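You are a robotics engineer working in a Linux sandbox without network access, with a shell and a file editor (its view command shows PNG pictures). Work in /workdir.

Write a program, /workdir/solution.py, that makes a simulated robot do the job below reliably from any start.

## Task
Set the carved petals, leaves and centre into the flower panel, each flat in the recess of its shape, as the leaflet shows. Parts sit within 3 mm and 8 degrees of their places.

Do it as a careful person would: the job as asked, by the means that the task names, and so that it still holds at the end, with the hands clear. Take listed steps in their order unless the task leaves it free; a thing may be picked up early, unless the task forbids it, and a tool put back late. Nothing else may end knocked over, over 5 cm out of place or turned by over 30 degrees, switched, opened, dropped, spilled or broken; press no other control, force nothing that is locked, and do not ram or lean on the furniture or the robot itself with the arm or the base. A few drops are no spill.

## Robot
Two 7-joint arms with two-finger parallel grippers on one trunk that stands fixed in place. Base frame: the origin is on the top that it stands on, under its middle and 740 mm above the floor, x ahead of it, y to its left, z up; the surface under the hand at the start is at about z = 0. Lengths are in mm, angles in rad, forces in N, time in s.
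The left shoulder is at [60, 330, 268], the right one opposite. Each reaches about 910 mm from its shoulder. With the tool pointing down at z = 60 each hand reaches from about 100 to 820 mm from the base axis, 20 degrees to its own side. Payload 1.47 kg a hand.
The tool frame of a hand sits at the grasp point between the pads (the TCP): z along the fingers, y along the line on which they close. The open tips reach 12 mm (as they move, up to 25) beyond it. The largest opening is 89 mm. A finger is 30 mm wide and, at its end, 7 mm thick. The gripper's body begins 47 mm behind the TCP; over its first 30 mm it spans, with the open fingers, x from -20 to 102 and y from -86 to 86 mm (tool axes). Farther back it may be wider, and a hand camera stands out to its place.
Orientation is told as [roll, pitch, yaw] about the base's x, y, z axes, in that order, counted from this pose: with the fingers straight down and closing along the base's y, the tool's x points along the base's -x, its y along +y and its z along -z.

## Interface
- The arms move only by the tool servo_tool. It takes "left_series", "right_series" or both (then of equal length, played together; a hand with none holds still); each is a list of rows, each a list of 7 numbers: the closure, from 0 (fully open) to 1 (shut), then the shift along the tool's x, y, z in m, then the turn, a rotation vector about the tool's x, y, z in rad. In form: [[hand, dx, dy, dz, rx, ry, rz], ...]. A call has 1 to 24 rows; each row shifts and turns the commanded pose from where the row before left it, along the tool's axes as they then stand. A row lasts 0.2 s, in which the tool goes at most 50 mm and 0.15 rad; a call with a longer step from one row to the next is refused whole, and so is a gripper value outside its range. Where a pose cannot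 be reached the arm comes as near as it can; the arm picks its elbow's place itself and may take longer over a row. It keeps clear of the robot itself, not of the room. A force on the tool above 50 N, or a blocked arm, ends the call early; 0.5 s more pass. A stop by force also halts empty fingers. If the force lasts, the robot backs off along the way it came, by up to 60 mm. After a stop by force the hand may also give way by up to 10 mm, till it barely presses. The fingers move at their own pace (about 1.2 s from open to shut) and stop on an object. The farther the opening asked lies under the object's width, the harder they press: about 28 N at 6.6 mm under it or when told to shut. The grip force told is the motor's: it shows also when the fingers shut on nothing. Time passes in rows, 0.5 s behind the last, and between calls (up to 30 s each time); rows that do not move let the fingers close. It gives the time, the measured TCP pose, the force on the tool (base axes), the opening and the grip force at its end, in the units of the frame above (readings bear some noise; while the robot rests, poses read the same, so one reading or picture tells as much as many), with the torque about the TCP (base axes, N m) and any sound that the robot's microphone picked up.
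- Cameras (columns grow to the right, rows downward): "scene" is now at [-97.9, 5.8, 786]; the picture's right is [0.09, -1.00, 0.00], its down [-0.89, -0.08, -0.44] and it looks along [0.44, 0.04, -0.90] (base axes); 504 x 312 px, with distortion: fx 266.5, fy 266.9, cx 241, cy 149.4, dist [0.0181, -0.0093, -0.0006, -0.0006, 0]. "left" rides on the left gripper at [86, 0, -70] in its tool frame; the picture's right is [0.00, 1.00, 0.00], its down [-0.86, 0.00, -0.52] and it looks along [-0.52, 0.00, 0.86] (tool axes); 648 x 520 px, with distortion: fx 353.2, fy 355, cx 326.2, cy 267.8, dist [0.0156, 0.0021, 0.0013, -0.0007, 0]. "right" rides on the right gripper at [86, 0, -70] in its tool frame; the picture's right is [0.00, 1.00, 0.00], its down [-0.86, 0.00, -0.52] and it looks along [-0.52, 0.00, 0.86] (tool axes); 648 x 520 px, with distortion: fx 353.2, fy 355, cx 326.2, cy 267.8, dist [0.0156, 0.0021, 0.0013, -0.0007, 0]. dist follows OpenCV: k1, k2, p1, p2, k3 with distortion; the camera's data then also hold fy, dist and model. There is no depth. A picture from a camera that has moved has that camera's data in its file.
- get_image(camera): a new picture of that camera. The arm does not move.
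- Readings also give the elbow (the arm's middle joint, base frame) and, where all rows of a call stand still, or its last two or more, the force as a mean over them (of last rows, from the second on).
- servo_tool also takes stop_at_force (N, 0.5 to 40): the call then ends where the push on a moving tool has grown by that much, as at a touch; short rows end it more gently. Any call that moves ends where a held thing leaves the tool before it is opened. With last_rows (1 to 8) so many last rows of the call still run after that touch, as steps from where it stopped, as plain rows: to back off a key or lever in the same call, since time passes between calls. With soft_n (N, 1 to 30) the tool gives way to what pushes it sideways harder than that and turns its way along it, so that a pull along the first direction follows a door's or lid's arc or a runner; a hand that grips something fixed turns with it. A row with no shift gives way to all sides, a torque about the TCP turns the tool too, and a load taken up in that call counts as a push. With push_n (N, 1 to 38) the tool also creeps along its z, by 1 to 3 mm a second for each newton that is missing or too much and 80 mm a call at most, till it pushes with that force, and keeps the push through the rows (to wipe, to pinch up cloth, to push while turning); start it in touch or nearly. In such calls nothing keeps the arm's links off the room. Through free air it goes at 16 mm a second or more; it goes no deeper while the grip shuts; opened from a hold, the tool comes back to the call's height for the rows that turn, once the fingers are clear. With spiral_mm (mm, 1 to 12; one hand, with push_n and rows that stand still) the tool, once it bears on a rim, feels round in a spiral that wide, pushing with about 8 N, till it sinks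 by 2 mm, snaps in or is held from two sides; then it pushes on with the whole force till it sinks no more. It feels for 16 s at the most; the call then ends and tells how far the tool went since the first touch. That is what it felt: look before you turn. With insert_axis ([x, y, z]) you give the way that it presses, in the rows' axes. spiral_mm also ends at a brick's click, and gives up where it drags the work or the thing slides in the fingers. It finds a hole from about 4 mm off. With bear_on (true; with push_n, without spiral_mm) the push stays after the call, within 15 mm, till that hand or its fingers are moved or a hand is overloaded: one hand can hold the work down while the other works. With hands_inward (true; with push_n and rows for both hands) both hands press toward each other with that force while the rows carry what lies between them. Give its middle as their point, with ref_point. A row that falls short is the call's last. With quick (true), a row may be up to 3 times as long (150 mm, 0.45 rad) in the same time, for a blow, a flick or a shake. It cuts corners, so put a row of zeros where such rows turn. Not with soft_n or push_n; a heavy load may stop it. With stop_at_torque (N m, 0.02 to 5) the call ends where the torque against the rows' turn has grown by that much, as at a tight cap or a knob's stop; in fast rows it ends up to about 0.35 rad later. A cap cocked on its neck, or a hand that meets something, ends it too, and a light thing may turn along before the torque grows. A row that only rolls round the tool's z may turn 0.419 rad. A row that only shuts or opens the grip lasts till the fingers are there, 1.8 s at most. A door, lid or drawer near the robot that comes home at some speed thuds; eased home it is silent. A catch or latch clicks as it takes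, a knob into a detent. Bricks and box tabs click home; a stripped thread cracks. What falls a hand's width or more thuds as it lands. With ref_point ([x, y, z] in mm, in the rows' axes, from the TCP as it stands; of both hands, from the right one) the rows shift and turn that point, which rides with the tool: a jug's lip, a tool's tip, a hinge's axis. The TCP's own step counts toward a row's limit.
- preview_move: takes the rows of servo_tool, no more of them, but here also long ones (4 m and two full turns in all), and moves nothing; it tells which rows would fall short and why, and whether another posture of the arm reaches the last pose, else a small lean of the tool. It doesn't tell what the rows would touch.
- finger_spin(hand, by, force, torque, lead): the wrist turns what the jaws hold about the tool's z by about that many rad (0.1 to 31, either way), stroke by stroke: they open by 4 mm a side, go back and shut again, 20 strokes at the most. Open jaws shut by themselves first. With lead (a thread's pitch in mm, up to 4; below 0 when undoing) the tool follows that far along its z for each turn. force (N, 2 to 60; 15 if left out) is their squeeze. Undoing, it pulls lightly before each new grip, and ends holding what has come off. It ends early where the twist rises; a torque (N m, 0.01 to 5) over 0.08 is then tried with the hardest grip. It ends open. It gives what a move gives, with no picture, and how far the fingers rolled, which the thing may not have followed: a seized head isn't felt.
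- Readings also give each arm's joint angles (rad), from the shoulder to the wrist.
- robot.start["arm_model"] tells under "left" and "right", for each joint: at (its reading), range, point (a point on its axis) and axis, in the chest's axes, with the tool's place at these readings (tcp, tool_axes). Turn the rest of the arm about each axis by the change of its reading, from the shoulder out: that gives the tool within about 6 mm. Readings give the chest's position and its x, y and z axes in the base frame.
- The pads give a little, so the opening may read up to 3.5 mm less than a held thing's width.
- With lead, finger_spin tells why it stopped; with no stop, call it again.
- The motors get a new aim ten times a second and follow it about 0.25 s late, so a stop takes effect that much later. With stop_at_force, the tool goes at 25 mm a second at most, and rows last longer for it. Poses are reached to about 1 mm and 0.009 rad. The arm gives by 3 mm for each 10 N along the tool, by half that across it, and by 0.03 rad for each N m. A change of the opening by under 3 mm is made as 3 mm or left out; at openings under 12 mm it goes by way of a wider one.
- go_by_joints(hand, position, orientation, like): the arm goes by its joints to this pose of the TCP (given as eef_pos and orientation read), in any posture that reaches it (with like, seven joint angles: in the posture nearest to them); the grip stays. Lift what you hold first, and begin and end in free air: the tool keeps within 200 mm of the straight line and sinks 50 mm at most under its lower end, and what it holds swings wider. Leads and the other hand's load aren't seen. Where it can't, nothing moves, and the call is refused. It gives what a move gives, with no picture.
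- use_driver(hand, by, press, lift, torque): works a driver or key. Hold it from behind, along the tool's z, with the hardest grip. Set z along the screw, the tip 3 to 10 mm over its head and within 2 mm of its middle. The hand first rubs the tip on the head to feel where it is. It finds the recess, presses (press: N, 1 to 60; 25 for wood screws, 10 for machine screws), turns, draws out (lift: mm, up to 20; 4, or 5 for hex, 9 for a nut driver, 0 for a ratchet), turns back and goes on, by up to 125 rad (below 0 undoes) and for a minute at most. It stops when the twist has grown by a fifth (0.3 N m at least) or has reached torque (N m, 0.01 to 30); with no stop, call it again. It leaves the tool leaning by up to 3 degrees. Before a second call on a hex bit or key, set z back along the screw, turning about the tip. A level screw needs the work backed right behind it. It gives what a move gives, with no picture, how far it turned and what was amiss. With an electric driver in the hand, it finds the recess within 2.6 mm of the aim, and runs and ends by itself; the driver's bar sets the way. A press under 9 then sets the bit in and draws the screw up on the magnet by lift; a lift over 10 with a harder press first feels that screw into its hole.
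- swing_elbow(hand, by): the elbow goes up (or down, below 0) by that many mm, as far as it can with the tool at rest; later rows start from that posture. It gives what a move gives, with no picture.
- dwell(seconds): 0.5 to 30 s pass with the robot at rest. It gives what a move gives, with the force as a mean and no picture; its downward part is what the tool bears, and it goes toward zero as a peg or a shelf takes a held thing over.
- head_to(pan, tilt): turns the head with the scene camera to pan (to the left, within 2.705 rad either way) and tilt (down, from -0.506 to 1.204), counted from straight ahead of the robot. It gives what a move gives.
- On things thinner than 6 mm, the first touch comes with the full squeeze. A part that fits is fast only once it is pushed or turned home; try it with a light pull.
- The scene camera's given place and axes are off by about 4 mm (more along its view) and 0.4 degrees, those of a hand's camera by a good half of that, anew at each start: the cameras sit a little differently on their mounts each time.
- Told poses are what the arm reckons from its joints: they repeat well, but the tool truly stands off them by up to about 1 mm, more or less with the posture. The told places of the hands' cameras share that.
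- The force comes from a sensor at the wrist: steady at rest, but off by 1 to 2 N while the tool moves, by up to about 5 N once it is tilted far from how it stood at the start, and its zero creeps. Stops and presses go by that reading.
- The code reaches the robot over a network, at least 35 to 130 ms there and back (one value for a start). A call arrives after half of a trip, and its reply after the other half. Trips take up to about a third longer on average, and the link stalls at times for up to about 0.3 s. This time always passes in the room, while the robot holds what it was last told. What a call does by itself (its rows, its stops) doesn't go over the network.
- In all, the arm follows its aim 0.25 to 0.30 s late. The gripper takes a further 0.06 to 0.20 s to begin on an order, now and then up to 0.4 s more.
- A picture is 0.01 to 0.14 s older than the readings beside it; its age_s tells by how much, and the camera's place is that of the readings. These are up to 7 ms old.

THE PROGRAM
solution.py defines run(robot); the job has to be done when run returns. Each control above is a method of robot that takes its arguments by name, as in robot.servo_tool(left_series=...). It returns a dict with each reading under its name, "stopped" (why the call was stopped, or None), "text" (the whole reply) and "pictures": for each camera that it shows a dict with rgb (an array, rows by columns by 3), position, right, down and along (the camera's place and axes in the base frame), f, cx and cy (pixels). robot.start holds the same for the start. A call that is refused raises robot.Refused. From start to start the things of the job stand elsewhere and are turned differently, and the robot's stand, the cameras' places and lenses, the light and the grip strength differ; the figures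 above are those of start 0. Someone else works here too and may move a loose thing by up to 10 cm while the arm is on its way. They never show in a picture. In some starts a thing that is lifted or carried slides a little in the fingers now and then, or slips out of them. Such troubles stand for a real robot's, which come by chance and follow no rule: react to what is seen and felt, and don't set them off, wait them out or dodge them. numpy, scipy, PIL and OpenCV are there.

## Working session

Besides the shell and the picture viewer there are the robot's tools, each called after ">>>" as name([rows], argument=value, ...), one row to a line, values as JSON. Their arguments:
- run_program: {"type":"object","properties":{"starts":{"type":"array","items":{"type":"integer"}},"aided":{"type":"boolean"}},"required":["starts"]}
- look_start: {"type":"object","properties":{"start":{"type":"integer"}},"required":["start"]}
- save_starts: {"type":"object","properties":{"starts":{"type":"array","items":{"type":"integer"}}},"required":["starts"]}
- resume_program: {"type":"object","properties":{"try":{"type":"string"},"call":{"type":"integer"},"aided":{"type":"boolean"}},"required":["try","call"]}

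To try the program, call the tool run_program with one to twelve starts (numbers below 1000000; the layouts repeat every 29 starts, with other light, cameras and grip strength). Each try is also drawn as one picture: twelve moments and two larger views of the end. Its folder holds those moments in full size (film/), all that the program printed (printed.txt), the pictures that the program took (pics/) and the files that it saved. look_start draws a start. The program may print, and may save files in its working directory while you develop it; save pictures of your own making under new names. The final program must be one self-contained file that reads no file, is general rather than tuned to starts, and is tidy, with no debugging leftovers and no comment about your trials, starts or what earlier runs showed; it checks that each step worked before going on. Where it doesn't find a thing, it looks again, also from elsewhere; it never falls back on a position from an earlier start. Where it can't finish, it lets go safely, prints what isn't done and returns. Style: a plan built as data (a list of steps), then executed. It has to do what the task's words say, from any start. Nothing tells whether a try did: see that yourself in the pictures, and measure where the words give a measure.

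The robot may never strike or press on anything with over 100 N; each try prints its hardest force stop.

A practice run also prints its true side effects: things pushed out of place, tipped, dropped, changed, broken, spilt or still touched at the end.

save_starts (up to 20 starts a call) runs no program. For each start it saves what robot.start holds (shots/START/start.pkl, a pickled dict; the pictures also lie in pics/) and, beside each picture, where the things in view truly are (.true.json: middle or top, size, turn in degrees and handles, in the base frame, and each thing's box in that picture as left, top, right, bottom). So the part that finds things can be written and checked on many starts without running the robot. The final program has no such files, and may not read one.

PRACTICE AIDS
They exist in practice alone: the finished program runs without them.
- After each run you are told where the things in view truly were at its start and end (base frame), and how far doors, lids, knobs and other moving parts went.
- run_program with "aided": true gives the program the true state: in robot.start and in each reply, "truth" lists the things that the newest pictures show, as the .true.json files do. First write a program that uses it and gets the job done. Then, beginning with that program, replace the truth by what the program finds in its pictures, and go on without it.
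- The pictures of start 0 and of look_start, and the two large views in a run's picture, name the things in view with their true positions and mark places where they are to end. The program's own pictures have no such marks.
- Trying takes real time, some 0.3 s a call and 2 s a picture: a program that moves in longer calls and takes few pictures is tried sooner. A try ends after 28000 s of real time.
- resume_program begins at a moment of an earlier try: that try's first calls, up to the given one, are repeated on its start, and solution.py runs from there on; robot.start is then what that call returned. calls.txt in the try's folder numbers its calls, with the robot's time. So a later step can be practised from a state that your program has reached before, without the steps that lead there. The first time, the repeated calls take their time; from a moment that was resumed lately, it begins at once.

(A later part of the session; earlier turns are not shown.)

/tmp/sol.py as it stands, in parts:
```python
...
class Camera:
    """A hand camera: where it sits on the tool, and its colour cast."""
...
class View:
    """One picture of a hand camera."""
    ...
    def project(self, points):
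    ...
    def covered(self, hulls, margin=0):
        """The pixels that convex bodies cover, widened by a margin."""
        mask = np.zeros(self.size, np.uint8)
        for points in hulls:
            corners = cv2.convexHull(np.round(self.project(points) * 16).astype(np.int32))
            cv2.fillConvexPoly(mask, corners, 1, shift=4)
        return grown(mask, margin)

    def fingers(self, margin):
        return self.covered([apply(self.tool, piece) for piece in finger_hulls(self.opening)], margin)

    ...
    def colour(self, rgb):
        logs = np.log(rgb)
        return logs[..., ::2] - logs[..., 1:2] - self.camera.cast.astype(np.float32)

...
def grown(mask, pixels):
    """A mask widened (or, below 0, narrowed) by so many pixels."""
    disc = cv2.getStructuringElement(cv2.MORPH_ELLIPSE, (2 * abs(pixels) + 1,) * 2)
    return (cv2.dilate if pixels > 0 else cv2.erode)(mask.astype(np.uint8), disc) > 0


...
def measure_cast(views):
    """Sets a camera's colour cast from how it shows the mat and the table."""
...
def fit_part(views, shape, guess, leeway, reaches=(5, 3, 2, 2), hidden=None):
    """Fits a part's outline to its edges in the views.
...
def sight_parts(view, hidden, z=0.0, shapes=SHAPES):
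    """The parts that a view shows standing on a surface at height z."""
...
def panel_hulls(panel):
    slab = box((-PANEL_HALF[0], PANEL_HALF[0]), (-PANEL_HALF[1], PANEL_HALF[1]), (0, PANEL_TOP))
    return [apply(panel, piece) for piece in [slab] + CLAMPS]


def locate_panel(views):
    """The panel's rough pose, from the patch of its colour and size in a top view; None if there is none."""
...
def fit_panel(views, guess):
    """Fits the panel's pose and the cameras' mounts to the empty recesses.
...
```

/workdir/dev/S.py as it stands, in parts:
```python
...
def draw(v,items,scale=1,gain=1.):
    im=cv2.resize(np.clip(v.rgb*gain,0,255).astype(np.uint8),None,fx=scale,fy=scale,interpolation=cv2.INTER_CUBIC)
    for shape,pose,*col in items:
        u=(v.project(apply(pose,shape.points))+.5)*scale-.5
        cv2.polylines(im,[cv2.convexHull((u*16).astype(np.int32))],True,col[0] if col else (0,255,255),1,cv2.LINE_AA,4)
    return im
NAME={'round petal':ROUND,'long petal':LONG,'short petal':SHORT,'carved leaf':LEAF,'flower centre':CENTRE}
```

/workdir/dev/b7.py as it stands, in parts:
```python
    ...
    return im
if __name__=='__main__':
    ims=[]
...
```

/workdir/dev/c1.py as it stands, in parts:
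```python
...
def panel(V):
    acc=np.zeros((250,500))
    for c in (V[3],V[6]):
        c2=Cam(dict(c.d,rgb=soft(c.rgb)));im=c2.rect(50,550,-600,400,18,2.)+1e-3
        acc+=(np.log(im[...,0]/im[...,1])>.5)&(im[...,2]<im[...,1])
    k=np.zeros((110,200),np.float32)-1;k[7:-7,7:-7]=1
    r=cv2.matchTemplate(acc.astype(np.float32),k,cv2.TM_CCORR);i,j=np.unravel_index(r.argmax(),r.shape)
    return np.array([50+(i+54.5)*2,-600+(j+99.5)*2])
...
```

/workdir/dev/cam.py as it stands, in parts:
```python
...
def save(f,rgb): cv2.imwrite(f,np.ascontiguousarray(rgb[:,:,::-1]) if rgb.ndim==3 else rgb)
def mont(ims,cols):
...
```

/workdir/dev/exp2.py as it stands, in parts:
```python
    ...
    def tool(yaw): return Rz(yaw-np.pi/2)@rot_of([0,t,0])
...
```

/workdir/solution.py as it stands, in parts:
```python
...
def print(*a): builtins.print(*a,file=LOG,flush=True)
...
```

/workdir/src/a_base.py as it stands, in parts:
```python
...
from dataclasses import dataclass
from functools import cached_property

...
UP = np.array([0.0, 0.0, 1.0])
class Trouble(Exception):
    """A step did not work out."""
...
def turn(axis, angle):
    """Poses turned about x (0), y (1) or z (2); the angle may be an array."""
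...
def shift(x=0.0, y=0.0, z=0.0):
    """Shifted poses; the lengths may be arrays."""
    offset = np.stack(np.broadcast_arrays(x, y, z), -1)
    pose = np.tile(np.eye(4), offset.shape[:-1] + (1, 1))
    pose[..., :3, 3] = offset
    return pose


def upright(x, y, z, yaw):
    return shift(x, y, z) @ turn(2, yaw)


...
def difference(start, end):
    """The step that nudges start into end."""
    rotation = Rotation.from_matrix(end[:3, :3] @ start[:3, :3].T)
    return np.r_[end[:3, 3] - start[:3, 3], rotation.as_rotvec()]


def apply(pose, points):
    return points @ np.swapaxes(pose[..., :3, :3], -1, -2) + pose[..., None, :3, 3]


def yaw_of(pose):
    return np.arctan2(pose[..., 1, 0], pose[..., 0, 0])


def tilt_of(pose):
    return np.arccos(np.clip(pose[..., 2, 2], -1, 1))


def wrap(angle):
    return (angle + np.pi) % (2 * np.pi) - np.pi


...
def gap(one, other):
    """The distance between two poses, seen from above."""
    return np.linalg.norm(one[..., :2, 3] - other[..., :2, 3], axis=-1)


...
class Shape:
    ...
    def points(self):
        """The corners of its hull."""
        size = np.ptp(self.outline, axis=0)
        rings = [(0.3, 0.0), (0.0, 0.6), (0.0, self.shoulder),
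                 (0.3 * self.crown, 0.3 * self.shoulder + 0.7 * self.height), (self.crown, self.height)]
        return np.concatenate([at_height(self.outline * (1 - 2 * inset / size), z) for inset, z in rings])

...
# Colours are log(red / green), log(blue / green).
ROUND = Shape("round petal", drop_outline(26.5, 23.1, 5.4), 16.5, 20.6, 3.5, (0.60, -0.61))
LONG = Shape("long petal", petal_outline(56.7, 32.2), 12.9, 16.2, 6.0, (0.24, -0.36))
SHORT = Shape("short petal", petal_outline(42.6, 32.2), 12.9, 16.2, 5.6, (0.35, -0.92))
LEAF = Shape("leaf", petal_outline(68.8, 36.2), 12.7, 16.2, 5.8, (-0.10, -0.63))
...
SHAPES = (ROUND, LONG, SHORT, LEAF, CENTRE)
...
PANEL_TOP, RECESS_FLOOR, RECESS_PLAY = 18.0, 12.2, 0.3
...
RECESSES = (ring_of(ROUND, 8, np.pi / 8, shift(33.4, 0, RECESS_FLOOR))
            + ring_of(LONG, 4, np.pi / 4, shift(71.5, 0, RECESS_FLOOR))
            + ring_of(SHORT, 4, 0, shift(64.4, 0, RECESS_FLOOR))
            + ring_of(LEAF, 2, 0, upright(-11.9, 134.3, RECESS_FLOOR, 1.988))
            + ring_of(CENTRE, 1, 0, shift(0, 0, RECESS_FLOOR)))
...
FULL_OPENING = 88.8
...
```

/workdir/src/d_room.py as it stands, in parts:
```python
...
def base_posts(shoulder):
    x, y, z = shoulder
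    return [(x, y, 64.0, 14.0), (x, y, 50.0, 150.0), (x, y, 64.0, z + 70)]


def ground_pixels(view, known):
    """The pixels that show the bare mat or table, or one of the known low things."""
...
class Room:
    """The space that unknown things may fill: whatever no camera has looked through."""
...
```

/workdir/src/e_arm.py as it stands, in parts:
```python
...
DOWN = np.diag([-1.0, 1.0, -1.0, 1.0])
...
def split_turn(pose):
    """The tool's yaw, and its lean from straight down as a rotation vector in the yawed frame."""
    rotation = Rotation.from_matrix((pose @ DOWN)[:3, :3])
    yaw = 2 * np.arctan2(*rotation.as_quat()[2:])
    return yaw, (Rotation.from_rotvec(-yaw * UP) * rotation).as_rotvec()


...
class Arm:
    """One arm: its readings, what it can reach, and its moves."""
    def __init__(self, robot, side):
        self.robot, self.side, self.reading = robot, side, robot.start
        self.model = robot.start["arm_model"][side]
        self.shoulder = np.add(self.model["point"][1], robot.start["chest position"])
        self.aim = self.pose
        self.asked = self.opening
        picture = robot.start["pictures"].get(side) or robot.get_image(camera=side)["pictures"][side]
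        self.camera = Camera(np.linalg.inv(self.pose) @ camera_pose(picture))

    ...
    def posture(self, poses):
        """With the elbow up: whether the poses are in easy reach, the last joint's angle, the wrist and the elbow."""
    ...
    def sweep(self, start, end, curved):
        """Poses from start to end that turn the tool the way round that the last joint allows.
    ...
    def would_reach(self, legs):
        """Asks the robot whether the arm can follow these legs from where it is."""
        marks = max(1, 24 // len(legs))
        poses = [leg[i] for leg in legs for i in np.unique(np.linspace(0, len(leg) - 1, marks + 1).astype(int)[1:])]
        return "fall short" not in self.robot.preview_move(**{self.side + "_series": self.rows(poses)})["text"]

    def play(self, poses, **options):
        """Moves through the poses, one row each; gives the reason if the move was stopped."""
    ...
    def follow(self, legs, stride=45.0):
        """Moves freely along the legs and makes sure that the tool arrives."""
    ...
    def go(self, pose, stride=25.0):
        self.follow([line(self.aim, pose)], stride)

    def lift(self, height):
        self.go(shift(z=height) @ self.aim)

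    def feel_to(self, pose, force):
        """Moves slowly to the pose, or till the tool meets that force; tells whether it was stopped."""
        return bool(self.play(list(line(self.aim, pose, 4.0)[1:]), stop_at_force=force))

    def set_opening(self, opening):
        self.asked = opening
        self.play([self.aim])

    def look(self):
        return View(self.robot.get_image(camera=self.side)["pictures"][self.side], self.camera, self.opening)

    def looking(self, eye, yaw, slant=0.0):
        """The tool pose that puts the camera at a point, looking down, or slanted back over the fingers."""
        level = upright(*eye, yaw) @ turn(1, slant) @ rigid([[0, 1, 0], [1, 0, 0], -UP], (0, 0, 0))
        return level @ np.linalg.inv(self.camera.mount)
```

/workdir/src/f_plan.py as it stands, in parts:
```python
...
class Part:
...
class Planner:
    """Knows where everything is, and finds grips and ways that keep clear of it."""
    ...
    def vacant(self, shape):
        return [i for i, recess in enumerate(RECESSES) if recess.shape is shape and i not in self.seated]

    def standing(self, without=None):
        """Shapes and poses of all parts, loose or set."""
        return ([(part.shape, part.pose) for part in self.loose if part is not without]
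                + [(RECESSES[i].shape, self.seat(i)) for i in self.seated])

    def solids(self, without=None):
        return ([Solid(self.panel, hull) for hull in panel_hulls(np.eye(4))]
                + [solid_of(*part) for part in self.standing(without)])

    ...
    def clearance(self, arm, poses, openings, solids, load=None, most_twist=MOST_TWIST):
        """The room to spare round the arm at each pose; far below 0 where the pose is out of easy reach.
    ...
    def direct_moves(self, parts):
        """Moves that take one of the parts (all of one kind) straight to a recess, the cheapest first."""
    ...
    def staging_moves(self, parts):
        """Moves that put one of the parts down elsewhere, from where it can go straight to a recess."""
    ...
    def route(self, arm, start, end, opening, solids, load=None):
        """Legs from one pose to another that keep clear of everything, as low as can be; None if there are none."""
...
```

```bash
cd /workdir; sed -i 's/level = upright(\*eye, yaw) @ turn(1, slant)/level = upright(*eye, yaw) @ turn(1, -slant)/' src/e_arm.py
cat > src/g_job.py <<'E'


# ---------------------------------------------------------------- the job

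SAFE_HEIGHT = 330.0
# For the left arm (the right one mirrors them): the camera's place, and the last joint's angle.
SURVEY = [((215, 110, 435), 1.7), ((570, 130, 435), 0.0), ((570, 460, 435), 0.0), ((230, 530, 435), -1.7)]
PARKED = ((370, 570, SAFE_HEIGHT + 15), -0.8)
SURE = 0.74
HELD = np.array([2.0, 2.0, 0.15, 0.002, 0.002, 0.08])
SLID = np.array([5.0, 5.0, 5.0, 0.2, 0.2, 0.2])
SEATED_WITHIN = 1.5


class Job:
    def __init__(self, robot):
        self.arms = [Arm(robot, "left"), Arm(robot, "right")]
        self.world = Planner(self.arms)
        self.parked = set()

    # ---- getting about

    @staticmethod
    def yaw_for(arm, point, twist):
        """About the yaw at which the last joint stands at that angle, with the tool at a point."""
        return np.arctan2(*(np.array(point) - arm.shoulder)[1::-1]) + np.pi - twist

    def station(self, arm, place, twist):
        """A place and yaw given for the left arm, for this arm."""
        sign = np.sign(arm.shoulder[1])
        place = np.array(place) * [1, sign, 1]
        return place, self.yaw_for(arm, place, sign * twist)

    @staticmethod
    def fly(arm, pose):
        """Moves to a pose, both ends being above everything."""
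        way = arm.sweep(arm.aim, pose, False)
        arm.follow([way if arm.posture(way)[0].all() else arm.sweep(arm.aim, pose, True)])

    def travel(self, arm, pose, opening):
        """Takes an empty hand to a pose; tells whether there was a way."""
        for other in self.arms:
            if other is not arm:
                self.park(other)
        legs = self.world.route(arm, arm.aim, pose, max(opening, arm.opening), self.world.solids())
        if not legs or not arm.would_reach(legs):
            return False
        self.parked.discard(arm)
        arm.asked = opening
        arm.follow(legs)
        return True

    def park(self, arm):
        if arm in self.parked:
            return
        place, yaw = self.station(arm, *PARKED)
        pose = upright(*place, yaw) @ DOWN
        legs = self.world.room and self.world.route(arm, arm.aim, pose, arm.opening, self.world.solids())
        if legs:
            arm.follow(legs)
        else:
            arm.go(shift(z=max(0, SAFE_HEIGHT - arm.aim[2, 3])) @ arm.aim, 45)
            self.fly(arm, pose)
        self.parked.add(arm)

    def look_at(self, arm, point, distance, twist=0.0, slant=0.1):
        """A picture of a point from about that side; None if the arm finds no place for it."""
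        for farther in (0, 60, 120):
            for aside in (0, 0.4, -0.4, 0.8, -0.8):
                yaw = self.yaw_for(arm, point, twist + aside)
                back = upright(0, 0, 0, yaw)[:3, :3] @ [-np.sin(slant), 0, np.cos(slant)]
                pose = arm.looking(point + (distance + farther) * back, yaw, slant)
                if (self.world.clearance(arm, pose[None], FULL_OPENING, self.world.solids()) > 5
                        and self.travel(arm, pose, FULL_OPENING)):
                    return arm.look()
        return None

    # ---- looking

    def raise_hands(self):
        for arm in self.arms:
            arm.asked = FULL_OPENING
            arm.go(shift(z=max(0, SAFE_HEIGHT - arm.aim[2, 3])) @ arm.aim, 45)
        for arm in sorted(self.arms, key=lambda arm: -abs(arm.aim[1, 3])):
            arm.go(arm.aim @ turn(2, np.clip(arm.twist, -1.5, 1.5) - arm.twist), 45)
            self.park(arm)

    def overview(self):
        """Pictures of the whole table from above."""
        views = []
        for arm in self.arms:
            self.park(arm)
        for arm in self.arms:
            self.parked.discard(arm)
            arm.asked = FULL_OPENING
            for eye, twist in SURVEY:
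                self.fly(arm, arm.looking(*self.station(arm, eye, twist)))
                views.append(arm.look())
            measure_cast(views[-len(SURVEY):])
            self.park(arm)
        return views

    def hidden_in(self, view):
        """The pixels that the fingers, the panel and the parts in it cover."""
        world = self.world
        seated = [apply(world.seat(i), RECESSES[i].shape.points) for i in world.seated]
        return view.fingers(6) | view.covered(panel_hulls(world.panel) + seated, 2)

    def take_stock(self, views):
        """Finds the loose parts and the other things in pictures of the whole table."""
        world = self.world
        sightings = [seen for view in views for seen in sight_parts(view, self.hidden_in(view))]
        world.loose = []
        for seen in sorted(sightings, key=lambda seen: -seen.score):
            wanted = len(world.vacant(seen.shape)) > sum(part.shape is seen.shape for part in world.loose)
            if wanted and seen.score > SURE and all(gap(seen.pose, part.pose) > 20 for part in world.loose):
                world.loose.append(Part(seen.shape, seen.pose, seen.score))
        known = panel_hulls(world.panel) + [apply(pose, shape.points) for shape, pose in world.standing()]
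        world.room = Room(views, known, [MAST] + [post for arm in self.arms for post in base_posts(arm.shoulder)])

    def survey(self):
        """Finds the panel, the parts and the obstacles, and where the cameras truly sit."""
        world, views = self.world, self.overview()
        rough = locate_panel(views)
        if rough is None:
            raise Trouble("the flower panel is not to be seen")
        above = [view for view in views if gap(view.pose, rough) < 330]
        world.panel, _ = fit_panel(above, rough)
        self.take_stock(views)
        middle = world.panel[:3, 3] + PANEL_TOP * UP
        close = [self.look_at(arm, middle, distance, twist, slant) for arm in self.arms[::-1]
                 for distance, twist, slant in ((200, -1.8, 0.5), (220, 0.0, 0.0), (200, 1.8, 0.5))]
        close = [view for view in close if view]
        world.panel, agreement = fit_panel(above + close, world.panel)
        if agreement < 0.55:
            raise Trouble("the panel's recesses are not as expected")
        self.take_stock(views + close)

    def note(self, view):
        """Brings the loose parts up to date with a picture; gives those that it shows."""
        world, hidden = self.world, self.hidden_in(view)
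        sightings = [seen for seen in sight_parts(view, hidden) if seen.score > SURE]
        bare = ground_pixels(view, [])
        shown = []
        for part in list(world.loose):
            near = [seen for seen in sightings if seen.shape is part.shape and gap(seen.pose, part.pose) < 15]
            pixels = view.project(apply(part.pose, 0.6 * part.shape.points + 0.4 * part.shape.middle))
            if near:
                shown.append(part)
                if np.linalg.norm(view.eye - part.pose[:3, 3]) < 300 or gap(near[0].pose, part.pose) > 5:
                    part.pose = max(near, key=lambda seen: seen.score).pose
            elif view.pick(bare & ~hidden, pixels, False).mean() > 0.5:
                world.loose.remove(part)
        for seen in sorted(sightings, key=lambda seen: -seen.score):
            close_by = np.linalg.norm(view.eye - seen.pose[:3, 3]) < 520
            if close_by and world.vacant(seen.shape) and all(gap(seen.pose, part.pose) > 20 for part in world.loose):
                world.loose.append(Part(seen.shape, seen.pose, seen.score))
                shown.append(world.loose[-1])
        return shown

    # ---- handling one part

    def next_move(self, shape):
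        """A move for a part of this kind and the way to carry it; takes the hand above the part and looks at it."""
        world, confirmed = self.world, None
        for _ in range(6):
            parts = [part for part in world.loose if part.shape is shape]
            if not parts:
                raise Trouble(f"no loose {shape.name} is to be seen")
            for move in chain(world.direct_moves(parts)[:12], world.staging_moves(parts)):
                arm, hover = move.arm, shift(z=HOVER) @ move.part.pose @ move.grip
                if not self.carry_route(move, shift(z=CARRY - HOVER) @ hover, np.linalg.inv(move.grip)):
                    continue
                if self.travel(arm, hover, move.opening):
                    break
            else:
                raise Trouble(f"no {shape.name} can be reached")
            if confirmed and confirmed[0] is move.part and np.linalg.norm(confirmed[1] - hover) < 15:
                return move
            confirmed = (move.part, hover) if move.part in self.note(arm.look()) else None
            if not confirmed:
                move.part.failures += 1
        raise Trouble(f"no {shape.name} stays where it was seen")

    def carry_route(self, move, start, held):
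        end = move.target @ np.linalg.inv(held)
        end[2, 3] += CARRY - move.target[2, 3]
        load = apply(held, move.part.shape.points[::3])
        return self.world.route(move.arm, start, end, move.width, self.world.solids(move.part), load)

    def pick(self, move):
        """Takes the part and lifts it; gives its pose in the tool's frame."""
        arm, part = move.arm, move.part
        pose = part.pose @ move.grip
        arm.go(shift(z=22) @ pose)
        if arm.feel_to(pose, 6):
            raise Trouble(f"the fingers met something beside a {part.shape.name}")
        arm.set_opening(move.width - 12)
        if not move.width - 4 < arm.opening < move.width + 3:
            raise Trouble(f"the fingers did not close on the {part.shape.name}")
        held = np.linalg.inv(arm.pose) @ part.pose
        held[1, 3] = np.linalg.inv(move.grip)[1, 3]
        arm.lift(CARRY)
        return held

    def check_hold(self, move, held):
        """The held part's pose in the tool's frame, as the hand's camera shows it."""
        view, shape = move.arm.look(), move.part.shape
        fit = fit_part([view], shape, view.tool @ held, HELD, (6, 4, 3, 2, 2))
        return np.linalg.inv(view.tool) @ fit.pose

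    def insert(self, move, held):
        """Lowers the held part into its recess, feeling for it if need be."""
        arm = move.arm
        seat = move.target @ np.linalg.inv(held)
        arm.go(shift(z=11) @ seat)
        arm.feel_to(shift(z=-2) @ seat, 3)
        if arm.pose[2, 3] - seat[2, 3] > SEATED_WITHIN:
            arm.play([arm.aim] * 2, push_n=6, spiral_mm=3, insert_axis=[float(c) for c in -arm.aim[2, :3]])
        if arm.pose[2, 3] - seat[2, 3] > SEATED_WITHIN:
            raise Trouble(f"the {move.part.shape.name} did not go into its recess")

    def put_down(self, move, held):
        arm = move.arm
        pose = move.target @ np.linalg.inv(held)
        arm.go(shift(z=10) @ pose)
        arm.feel_to(shift(z=-2) @ pose, 3)

    def carry_out(self, move):
        arm, part = move.arm, move.part
        held = self.check_hold(move, self.pick(move))
        legs = self.carry_route(move, arm.aim, held)
        if not legs:
            raise Trouble(f"there is no way to carry the {part.shape.name}")
        arm.follow(legs, 30)
        held = self.check_hold(move, held)
        if move.recess is None:
            self.put_down(move, held)
            part.pose = move.target
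        else:
            self.insert(move, held)
            self.world.loose.remove(part)
            self.world.seated.add(move.recess)
        arm.set_opening(move.width + NARROW)
        arm.lift(CARRY)
        arm.look()

    def set_part(self, shape):
        """Sets one part of this kind."""
        wanted = len(self.world.vacant(shape)) - 1
        for _ in range(3):
            move = self.next_move(shape)
            self.carry_out(move)
            if len(self.world.vacant(shape)) <= wanted:
                return

    def clear_hands(self):
        for arm in self.arms:
            self.park(arm)


# The leaflet's order.
PLAN = ([(Job.raise_hands,), (Job.survey,)]
        + [(Job.set_part, recess.shape) for recess in RECESSES]
        + [(Job.clear_hands,)])


def run(robot):
    job = Job(robot)
    for step, *arguments in PLAN:
        step(job, *arguments)
E
sed -i 's/^from functools import cached_property/from functools import cached_property\nfrom itertools import chain/' src/a_base.py
cat > dev/rec.py <<'E'


# ======== dev recorder
import pickle as _pk, time as _t, traceback as _tb, os as _os
np.set_printoptions(precision=2,suppress=True,linewidth=220)
_LOG=[None];_CALLS=[]
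def _log(*a): print(*a,file=_LOG[0],flush=True)
def _p(T): return '(%.1f %.1f %.1f y%.1f t%.1f)'%(*T[:3,3],np.degrees(yaw_of(T)),np.degrees(tilt_of(T)))
def _d(d): return '[%.1f %.1f %.1f | %.1f %.1f %.1f]'%(*d[:3],*np.degrees(d[3:]))
class _Rec:
    def __init__(s,robot): s.r=robot;s.start=robot.start;s.n=0;s.truth=None;s.f=open('calls.pkl','wb');s.dump('start',{},robot.start)
    def dump(s,name,k,r):
        r=dict(r)
        if r.get('pictures'): r['pictures']={c:dict(p,rgb=cv2.imencode('.png',p['rgb'])[1]) for c,p in r['pictures'].items() if c!='scene'}
        _pk.dump((name,k,r),s.f);s.f.flush()
    def __getattr__(s,name):
        def f(**k):
            s.n+=1
            try: r=getattr(s.r,name)(**k)
            except Exception as e: _log('  #%d REFUSED'%s.n,name,e);raise
            s.dump(name,k,r)
            if name=='get_image': s.truth=r.get('truth')
            elif name=='preview_move':
                if 'short' in r['text']: _log('  #%d PREVIEW'%s.n,r['text'][:230].replace('\n',' '))
            else:
                extra=[l for l in r['text'].split('\n') if ':' not in l[:28] and 'joints allow' not in l and not l.startswith('stopped')]
                st=r['stopped'] or ''
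                if 'as much as was asked' in st or 'it sank' in st: st=''
                if st or extra: _log('  #%d t%.0f'%(s.n,r['clock']),st[:200],extra)
            return r
        return f
def _wrap(cls,name,after):
    f=getattr(cls,name)
    def g(*a,**k):
        t=_t.time()
        try: r=f(*a,**k)
        except Trouble as e: _log('  #%d TROUBLE in'%_R[0].n,name,e);raise
        after(r,_t.time()-t,*a,**k);return r
    setattr(cls,name,g)
_R=[None];_NM={'round petal':'round petal','long petal':'long petal','short petal':'short petal','leaf':'carved leaf','centre':'flower centre'}
def _tr(shape,pose):
    L=[t for t in _R[0].truth or [] if t['name']==_NM[shape.name]]
    if not L: return ''
    c=apply(pose,shape.middle)[0];t=min(L,key=lambda t:np.linalg.norm(c-t['centre']))
    return 'truth-est %s yaw %.1f tilt %s'%((t['centre']-c).round(1),np.degrees(wrap(np.radians(t['yaw'])-yaw_of(pose))),t['tilt'])
exec(open('/workdir/dev/hooks.py').read()) if False else None
#HOOKS
_run=run
def run(robot):
    _LOG[0]=open('log.txt','w');_R[0]=_Rec(robot)
    try: _run(_R[0])
    except Exception: _log(_tb.format_exc()[-900:]);print('CRASH',_tb.format_exc()[-200:])
E
sed -i '/^exec(open/d' dev/rec.py
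cat > dev/hooks.py <<'E'
def _a(r,dt,job):
    w=job.world;_log('survey %.0fs panel'%dt,_p(w.panel),[sum(p.shape is s for p in w.loose) for s in SHAPES],[_d(difference(a.camera.told_mount,a.camera.mount)) for a in job.arms],'t',job.arms[0].reading['clock'])
_wrap(Job,'survey',_a)
def _a(m,dt,job,shape):
    a=m.arm;y,l=split_turn(m.part.pose@m.grip);j=a.reading[a.side+'_joint angles']
    _log('#%d t%.0f MOVE %s %s %s -> %s w%.1f o%.0f lean %s twist %.2f/%.2f j3 %.2f (%.0fs)'%(_R[0].n,a.reading['clock'],a.side,shape.name,_p(m.part.pose),m.recess if m.recess is not None else _p(m.target),m.width,m.opening,np.degrees(l[:2]).round(),a.posture(a.aim[None])[1][0],a.twist,j[2],dt),_tr(shape,m.part.pose))
_wrap(Job,'next_move',_a)
def _a(h,dt,job,m,held):
    T=m.arm.pose;_log('   hold',_d(difference(T@held,T@h)),'w',m.arm.opening,_tr(m.part.shape,T@h))
_wrap(Job,'check_hold',_a)
def _a(r,dt,job,m,held):
    a=m.arm;_log('   in t%.0f'%a.reading['clock'],_d(difference(m.target,a.pose@held)),'SPIRAL' if 'sank' in (a.reading['stopped'] or '') else '')
_wrap(Job,'insert',_a)
def _a(r,dt,job,m): _log('   done',_tr(m.part.shape,m.target))
_wrap(Job,'carry_out',_a)
E
cat > dev/build.py <<'E'
import glob,sys
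def source(): return ''.join(open(f).read() for f in sorted(glob.glob('/workdir/src/[a-y]_*.py')))
def recorded(): return source()+open('/workdir/dev/rec.py').read().replace('#HOOKS',open('/workdir/dev/hooks.py').read())
if __name__=='__main__':
    open('/workdir/solution.py','w').write(source() if 'final' in sys.argv else recorded())
E
python dev/build.py; cat > dev/b8.py <<'E'
from S import *
class R: pass
r=R();r.start=pickle.load(open('../shots/0/start.pkl','rb'))
t=time.time();job=Job(r);print(time.time()-t,{s.name:(len(job.world.exact[s].costs),len(job.world.rough[s].costs)) for s in SHAPES})
for arm in job.arms:
    print(arm.twist,arm.posture(arm.aim[None]))
    for eye,tw in SURVEY:
        T=arm.looking(*job.station(arm,eye,tw));print(T[:3,3],T[:3,2],*arm.posture(T[None]))
E
cd dev; python b8.py
```

```text
1.1338720321655273 {'round petal': (1800, 2160), 'long petal': (1080, 2160), 'short petal': (1440, 2160), 'leaf': (720, 2160), 'centre': (1080, 2160)}
2.595 (array([ True]), array([2.66]), array([[376.81, 164.84, 507.4 ]]), array([[ 69.71, 324.98, 565.59]]))
[248.37 126.9  330.42] [-0.46 -0.24 -0.86] [ True] [2.23] [[297.48 220.69 566.17]] [[-21.26 367.48 552.07]]
[535.4  144.21 330.42] [ 0.48 -0.19 -0.86] [ True] [0.] [[356.29 214.24 503.05]] [[ 34.24 340.13 564.52]]
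[533.61 451.34 330.42] [ 0.5   0.13 -0.86] [ True] [0.] [[347.3  403.68 503.05]] [[ 11.84 317.8  561.64]]
[261.05 509.14 330.42] [-0.43  0.28 -0.86] [ True] [-2.24] [[301.39 412.06 566.5 ]] [[-30.81 299.32 549.97]]
-2.704 (array([ True]), array([-3.07]), array([[ 404.21, -304.25,  490.7 ]]), array([[  62.08, -329.74,  565.79]]))
[ 248.84 -127.32  331.23] [-0.46  0.24 -0.86] [ True] [-2.23] [[ 297.92 -220.98  567.04]] [[ -21.15 -366.99  552.14]]
[ 534.77 -144.29  331.23] [ 0.48  0.19 -0.86] [ True] [0.] [[ 355.69 -214.33  503.89]] [[  33.47 -340.23  564.44]]
[ 533.05 -451.05  331.23] [ 0.5  -0.13 -0.86] [ True] [0.] [[ 346.76 -403.39  503.89]] [[  11.16 -317.41  561.52]]
[ 261.65 -508.93  331.23] [-0.43 -0.28 -0.86] [ True] [2.24] [[ 301.95 -411.84  567.31]] [[ -30.31 -299.36  550.15]]
```

>>> run_program(starts=[0], aided=true)

```text
start 0: the program ran to its end; ended at 231 s after 102 calls; force stops 0; side effects: none; picture: runs/012_start0/film.png
truly, at the start (base frame, mm): round petal middle [505.0, -386.0, 10.0], turned 164.0 degrees; round petal middle [370.0, -375.0, 10.0], turned -71.0 degrees; round petal middle [291.0, -273.0, 10.0], turned 165.0 degrees; round petal middle [384.0, -146.0, 10.0], turned 59.0 degrees; round petal middle [273.0, -358.0, 10.0], turned 59.0 degrees; round petal middle [88.0, -183.0, 10.0], turned 59.0 degrees; round petal middle [460.0, -295.0, 10.0], turned -177.0 degrees; round petal middle [486.0, -249.0, 10.0], turned 176.0 degrees; long petal middle [77.0, 115.0, 8.0], turned -46.0 degrees; long petal middle [235.0, 447.0, 8.0], turned 2.0 degrees; long petal middle [357.0, 418.0, 8.0], turned -155.0 degrees; long petal middle [367.0, 314.0, 8.0], turned 177.0 degrees; short petal middle [503.0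, 338.0, 8.0], turned 98.0 degrees; short petal middle [471.0, 472.0, 8.0], turned 92.0 degrees; short petal middle [163.0, 213.0, 8.0], turned 103.0 degrees; short petal middle [203.0, 294.0, 8.0], turned -126.0 degrees
truly, at the end (base frame, mm): round petal middle [505.0, -386.0, 10.0], turned 164.0 degrees; round petal middle [287.0, 31.0, 22.0], turned 65.0 degrees; round petal middle [291.0, -273.0, 10.0], turned 165.0 degrees; round petal middle [384.0, -146.0, 10.0], turned 59.0 degrees; round petal middle [273.0, -358.0, 10.0], turned 59.0 degrees; round petal middle [88.0, -183.0, 10.0], turned 59.0 degrees; round petal middle [261.0, 31.0, 22.0], turned 111.0 degrees; round petal middle [485.0, -250.0, 10.0], turned 178.0 degrees; long petal middle [77.0, 115.0, 8.0], turned -46.0 degrees; long petal middle [235.0, 447.0, 8.0], turned 2.0 degrees; long petal middle [357.0, 418.0, 8.0], turned -155.0 degrees; long petal middle [367.0, 314.0, 8.0], turned 177.0 degrees; short petal middle [503.0, 338.0, 8.0], turned 98.0 degrees; short petal middle [471.0, 472.0, 8.0], turned 92.0 degrees; short petal middle [163.0, 213.0, 8.0], turned 103.0 degrees; short petal middle [203.0, 294.0, 8.0], turned -126.0 degrees
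CRASH  follow
    raise Trouble(f"the {self.side} hand {stopped}")
<run_path>.Trouble: the right hand stopped in row 6 (right hand): the held thing left the tool; the commanded pose is now the measured one
```

```bash
cd /workdir; cut -c1-210 $(ls -d runs/*_start0 | tail -1)/log.txt
```

```text
#61 t162 MOVE right round petal (369.3 -376.2 0.7 y-71.3 t0.0) -> 1 w23.1 o41 lean [0. 0.] twist 1.09/1.28 j3 -0.52 (42s) truth-est [ 0.7  1.2 -1. ] yaw 0.3 tilt 0
   hold [0.4 0.5 -0.1 | 0.0 -0.0 -2.9] w 22.8 truth-est [-0.2 -0.2 -0.7] yaw 1.1 tilt 0
   hold [0.7 0.1 -0.0 | -0.0 -0.0 3.3] w 22.8 truth-est [-0.6 -0.2 -0.9] yaw -1.8 tilt 0
  #71 t181  ['the right tool went since the first touch: [1.9, 1.7, -5.6]']
   in t181 [1.9 0.5 0.6 | 0.1 0.0 -0.1] SPIRAL
   done truth-est [ 1.1  0.1 -0.5] yaw -2.6 tilt 0
#79 t196 MOVE right round petal (459.1 -295.5 0.3 y-175.6 t0.0) -> 2 w26.5 o44 lean [-0.  0.] twist -1.57/-1.55 j3 -0.90 (11s) truth-est [ 0.9  0.5 -0.6] yaw -1.4 tilt 0
   hold [-0.7 0.3 0.1 | 0.0 0.0 0.7] w 26.5 truth-est [ 0.4  0.3 -0.1] yaw -2.1 tilt 0
   hold [0.4 0.3 -0.0 | 0.0 -0.0 -0.9] w 26.5 truth-est [ 0.3 -1.4 -0.2] yaw -0.9 tilt 0
   in t209 [0.5 0.5 0.3 | 0.1 0.0 -0.2] 
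   done truth-est [ 0.7  0.1 -0.5] yaw -1.6 tilt 0
#96 t224 MOVE right round petal (485.9 -249.5 1.4 y176.4 t0.0) -> 3 w23.0 o41 lean [-0.  0.] twist -0.28/-0.31 j3 -0.53 (9s) truth-est [ 0.1  0.5 -1.7] yaw -0.4 tilt 0
   hold [0.9 1.0 -0.1 | -0.0 0.0 1.5] w 22.8 truth-est [ 0.3 -0.6 -1.8] yaw -1.9 tilt 0
  #102 t231 stopped in row 6 (right hand): the held thing left the tool; the commanded pose is now the measured one []
  #102 TROUBLE in carry_out the right hand stopped in row 6 (right hand): the held thing left the tool; the commanded pose is now the measured one
Traceback (most recent call last):
  File "solution.py", line 1336, in run
    try: _run(_R[0])
         ~~~~^^^^^^^
  File "solution.py", line 1271, in run
    step(job, *arguments)
    ~~~~^^^^^^^^^^^^^^^^^
  File "solution.py", line 1253, in set_part
    self.carry_out(move)
    ~~~~~~~~~~~~~~^^^^^^
  File "solution.py", line 1307, in g
    try: r=f(*a,**k)
           ~^^^^^^^^
  File "solution.py", line 1235, in carry_out
    arm.follow(legs, 30)
    ~~~~~~~~~~^^^^^^^^^^
  File "solution.py", line 764, in follow
    raise Trouble(f"the {self.side} hand {stopped}")
<run_path>.Trouble: the right hand stopped in row 6 (right hand): the held thing left the tool; the commanded pose is now the measured one
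```

```bash
cd /workdir; cat >> dev/hooks.py <<'E'
_NOTES=[None]
def _note(**k):
    if _NOTES[0] is None: _NOTES[0]=open('notes.pkl','wb')
    _pk.dump(dict(k,n=_R[0].n),_NOTES[0]);_NOTES[0].flush()
_wrap(Arm,'look',lambda v,dt,arm:_note(kind='look',side=arm.side,told=arm.camera.told_mount,mount=arm.camera.mount,cast=arm.camera.cast,opening=arm.opening))
_wrap(Job,'check_hold',lambda h,dt,job,m,held,*a:_note(kind='hold',shape=m.part.shape.name,prior=held,held=h,target=m.target))
PLAN=[(getattr(Job,s[0].__name__),*s[1:]) for s in PLAN]
E
cat >> dev/S.py <<'E'
def stream(f):
    out=[]
    with open(f,'rb') as h:
        while True:
            try: out.append(pickle.load(h))
            except (EOFError,pickle.UnpicklingError): return out
def rdir(x): return sorted(glob.glob(f'/workdir/runs/{x}'))[-1]
def calls_of(d): return stream(d+'/calls.pkl')
def unpack(r):
    r=dict(r)
    if r.get('pictures'): r['pictures']={c:dict(p,rgb=cv2.imdecode(p['rgb'],1)) for c,p in r['pictures'].items()}
    return r
class Run:
    def __init__(s,x):
        s.dir=rdir(x);s.calls=calls_of(s.dir);s.notes=stream(s.dir+'/notes.pkl');s.looks={n['n']:n for n in s.notes if n['kind']=='look'}
    def view(s,n,last=True):
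        l=s.looks[n];m=[x for x in s.looks.values() if x['side']==l['side']][-1] if last else l
        c=Camera(l['told']);c.mount,c.cast=m['mount'],m['cast'];r=unpack(s.calls[n][2]);v=View(r['pictures'][l['side']],c,l['opening']);v.truth=r.get('truth');return v
class Replay:
    def __init__(s,d): s.calls=calls_of(d);s.start=unpack(s.calls[0][2]);s.n=0
    def __getattr__(s,name):
        def f(**k):
            s.n+=1
            if s.n>=len(s.calls): raise StopIteration
            assert s.calls[s.n][0]==name,(s.n,name,s.calls[s.n][0]);return unpack(s.calls[s.n][2])
        return f
SH={s.name:s for s in SHAPES}
def crop(v,items,point,mm=45,size=300,gain=1.):
    u=v.project(point);r=max(int(mm*353/np.linalg.norm(v.eye-point)),8)
    return cv2.resize(cv2.getRectSubPix(draw(v,items,3,gain),(6*r,6*r),tuple(u*3+1)),(size,size),interpolation=cv2.INTER_AREA)
E
cat > dev/replay.py <<'E'
import sys,os;sys.path.insert(0,'/workdir/dev')
import S,build
d=S.rdir(sys.argv[1]);os.makedirs('/workdir/runs/000_replay',exist_ok=True);os.chdir('/workdir/runs/000_replay')
open('/tmp/solrec.py','w').write(build.recorded());import solrec
solrec.run(S.Replay(d))
E
cd dev; time python replay.py '012*' ; head -3 ../runs/000_replay/log.txt | cut -c1-250; cat > b9.py <<'E'
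from S import *
R=Run(sys.argv[1]);ims=[]
for n in R.notes:
    if n['kind']=='hold':
        v=R.view(n['n']);sh=SH[n['shape']];T=v.tool@n['held'];m=v.fingers(4);v.rgb[m&~grown(m,-1)]=255
        ims.append(crop(v,[(sh,T)],T[:3,3]+[0,0,10],35))
ims.append(cv2.resize(draw(R.view(max(R.looks)),[]),(300,240)))
save('o.png',mont(ims[:20],5))
E
python b9.py 000_replay
```

```text
CRASH , in follow
    raise Trouble(f"the {self.side} hand {stopped}")
solrec.Trouble: the right hand stopped in row 6 (right hand): the held thing left the tool; the commanded pose is now the measured one

survey 10s panel (273.1 0.0 0.0 y0.1 t0.0) [8, 4, 4, 2, 1] ['[1.2 1.0 2.5 | 0.1 -0.2 0.1]', '[-5.6 -1.4 1.0 | -0.2 0.1 0.1]'] t 109.2
#61 t162 MOVE right round petal (369.3 -376.2 0.7 y-71.3 t0.0) -> 1 w23.1 o41 lean [0. 0.] twist 1.09/1.28 j3 -0.52 (24s) truth-est [ 0.7  1.2 -1. ] yaw 0.3 tilt 0
   hold [0.4 0.5 -0.1 | 0.0 -0.0 -2.9] w 22.8 truth-est [-0.2 -0.2 -0.7] yaw 1.1 tilt 0
real	0m48.378s
user	1m10.383s
sys	0m0.648s
```

View /workdir/dev/o.png

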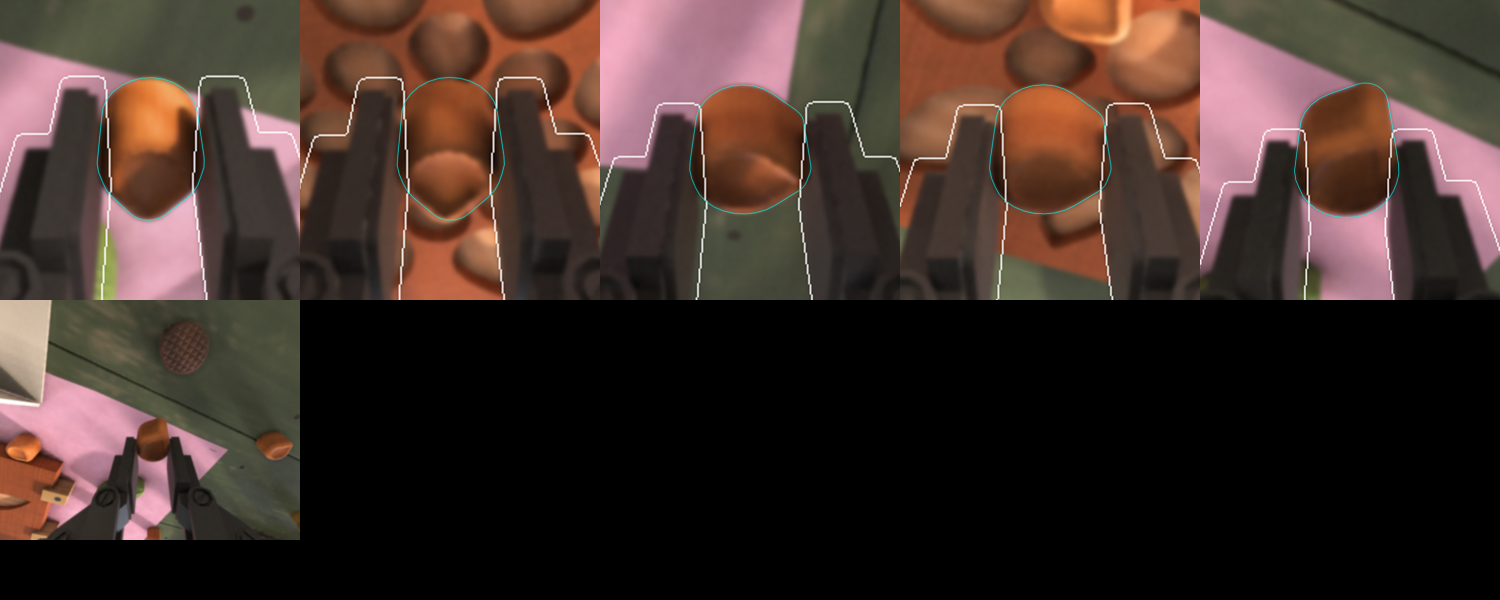

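```bash
cd /workdir/dev; cat > b10.py <<'E'
from S import *
R=Run('000_replay');C=calls_of(rdir('012*'))
for n,k,r in C[-3:]:
    if n=='servo_tool': print(np.array(k['right_series'])[:8,1:]*[1e3,1e3,1e3,1,1,1],r['right_eef_pos'],r['right_gripper_width'],r['right_grasp_force'],r['clock'])
ims=[]
for n in (74,91,85):
    n=min(R.looks,key=lambda x:abs(x-n));v=R.view(n);c=v.colour(v.rgb);print(n)
    ims+=[draw(v,[])[100:480,100:560],cv2.applyColorMap(np.clip((c.sum(-1)+.2)*500,0,255).astype(np.uint8),cv2.COLORMAP_TURBO)[100:480,100:560,::-1]]
save('o.png',mont(ims[:4],4))
E
cp ../runs/012_start0/calls.pkl /tmp/c.pkl; cp /tmp/c.pkl ../runs/000_replay/calls.pkl; python b10.py
```

```text
[[  0.01  -0.   -12.     0.     0.    -0.  ]
 [  0.02  -0.01 -24.     0.     0.    -0.  ]
 [  0.01  -0.   -12.     0.     0.    -0.  ]] [475.4, -254.7, 82.7] 22.8 27.6 229.2
[[  0.01  -0.   -12.86   0.     0.    -0.  ]
 [  0.02  -0.01 -25.71   0.     0.    -0.  ]
 [  0.02  -0.01 -25.71   0.     0.    -0.  ]
 [  0.02  -0.01 -25.71   0.     0.    -0.  ]
 [  0.02  -0.01 -25.71   0.     0.    -0.  ]
 [  0.02  -0.01 -25.71   0.     0.    -0.  ]
 [  0.02  -0.01 -25.71   0.     0.    -0.  ]
 [  0.01  -0.   -12.86   0.     0.    -0.  ]] [475.3, -253.5, 218.5] 11.2 0.1 231.1
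74
91
84
```

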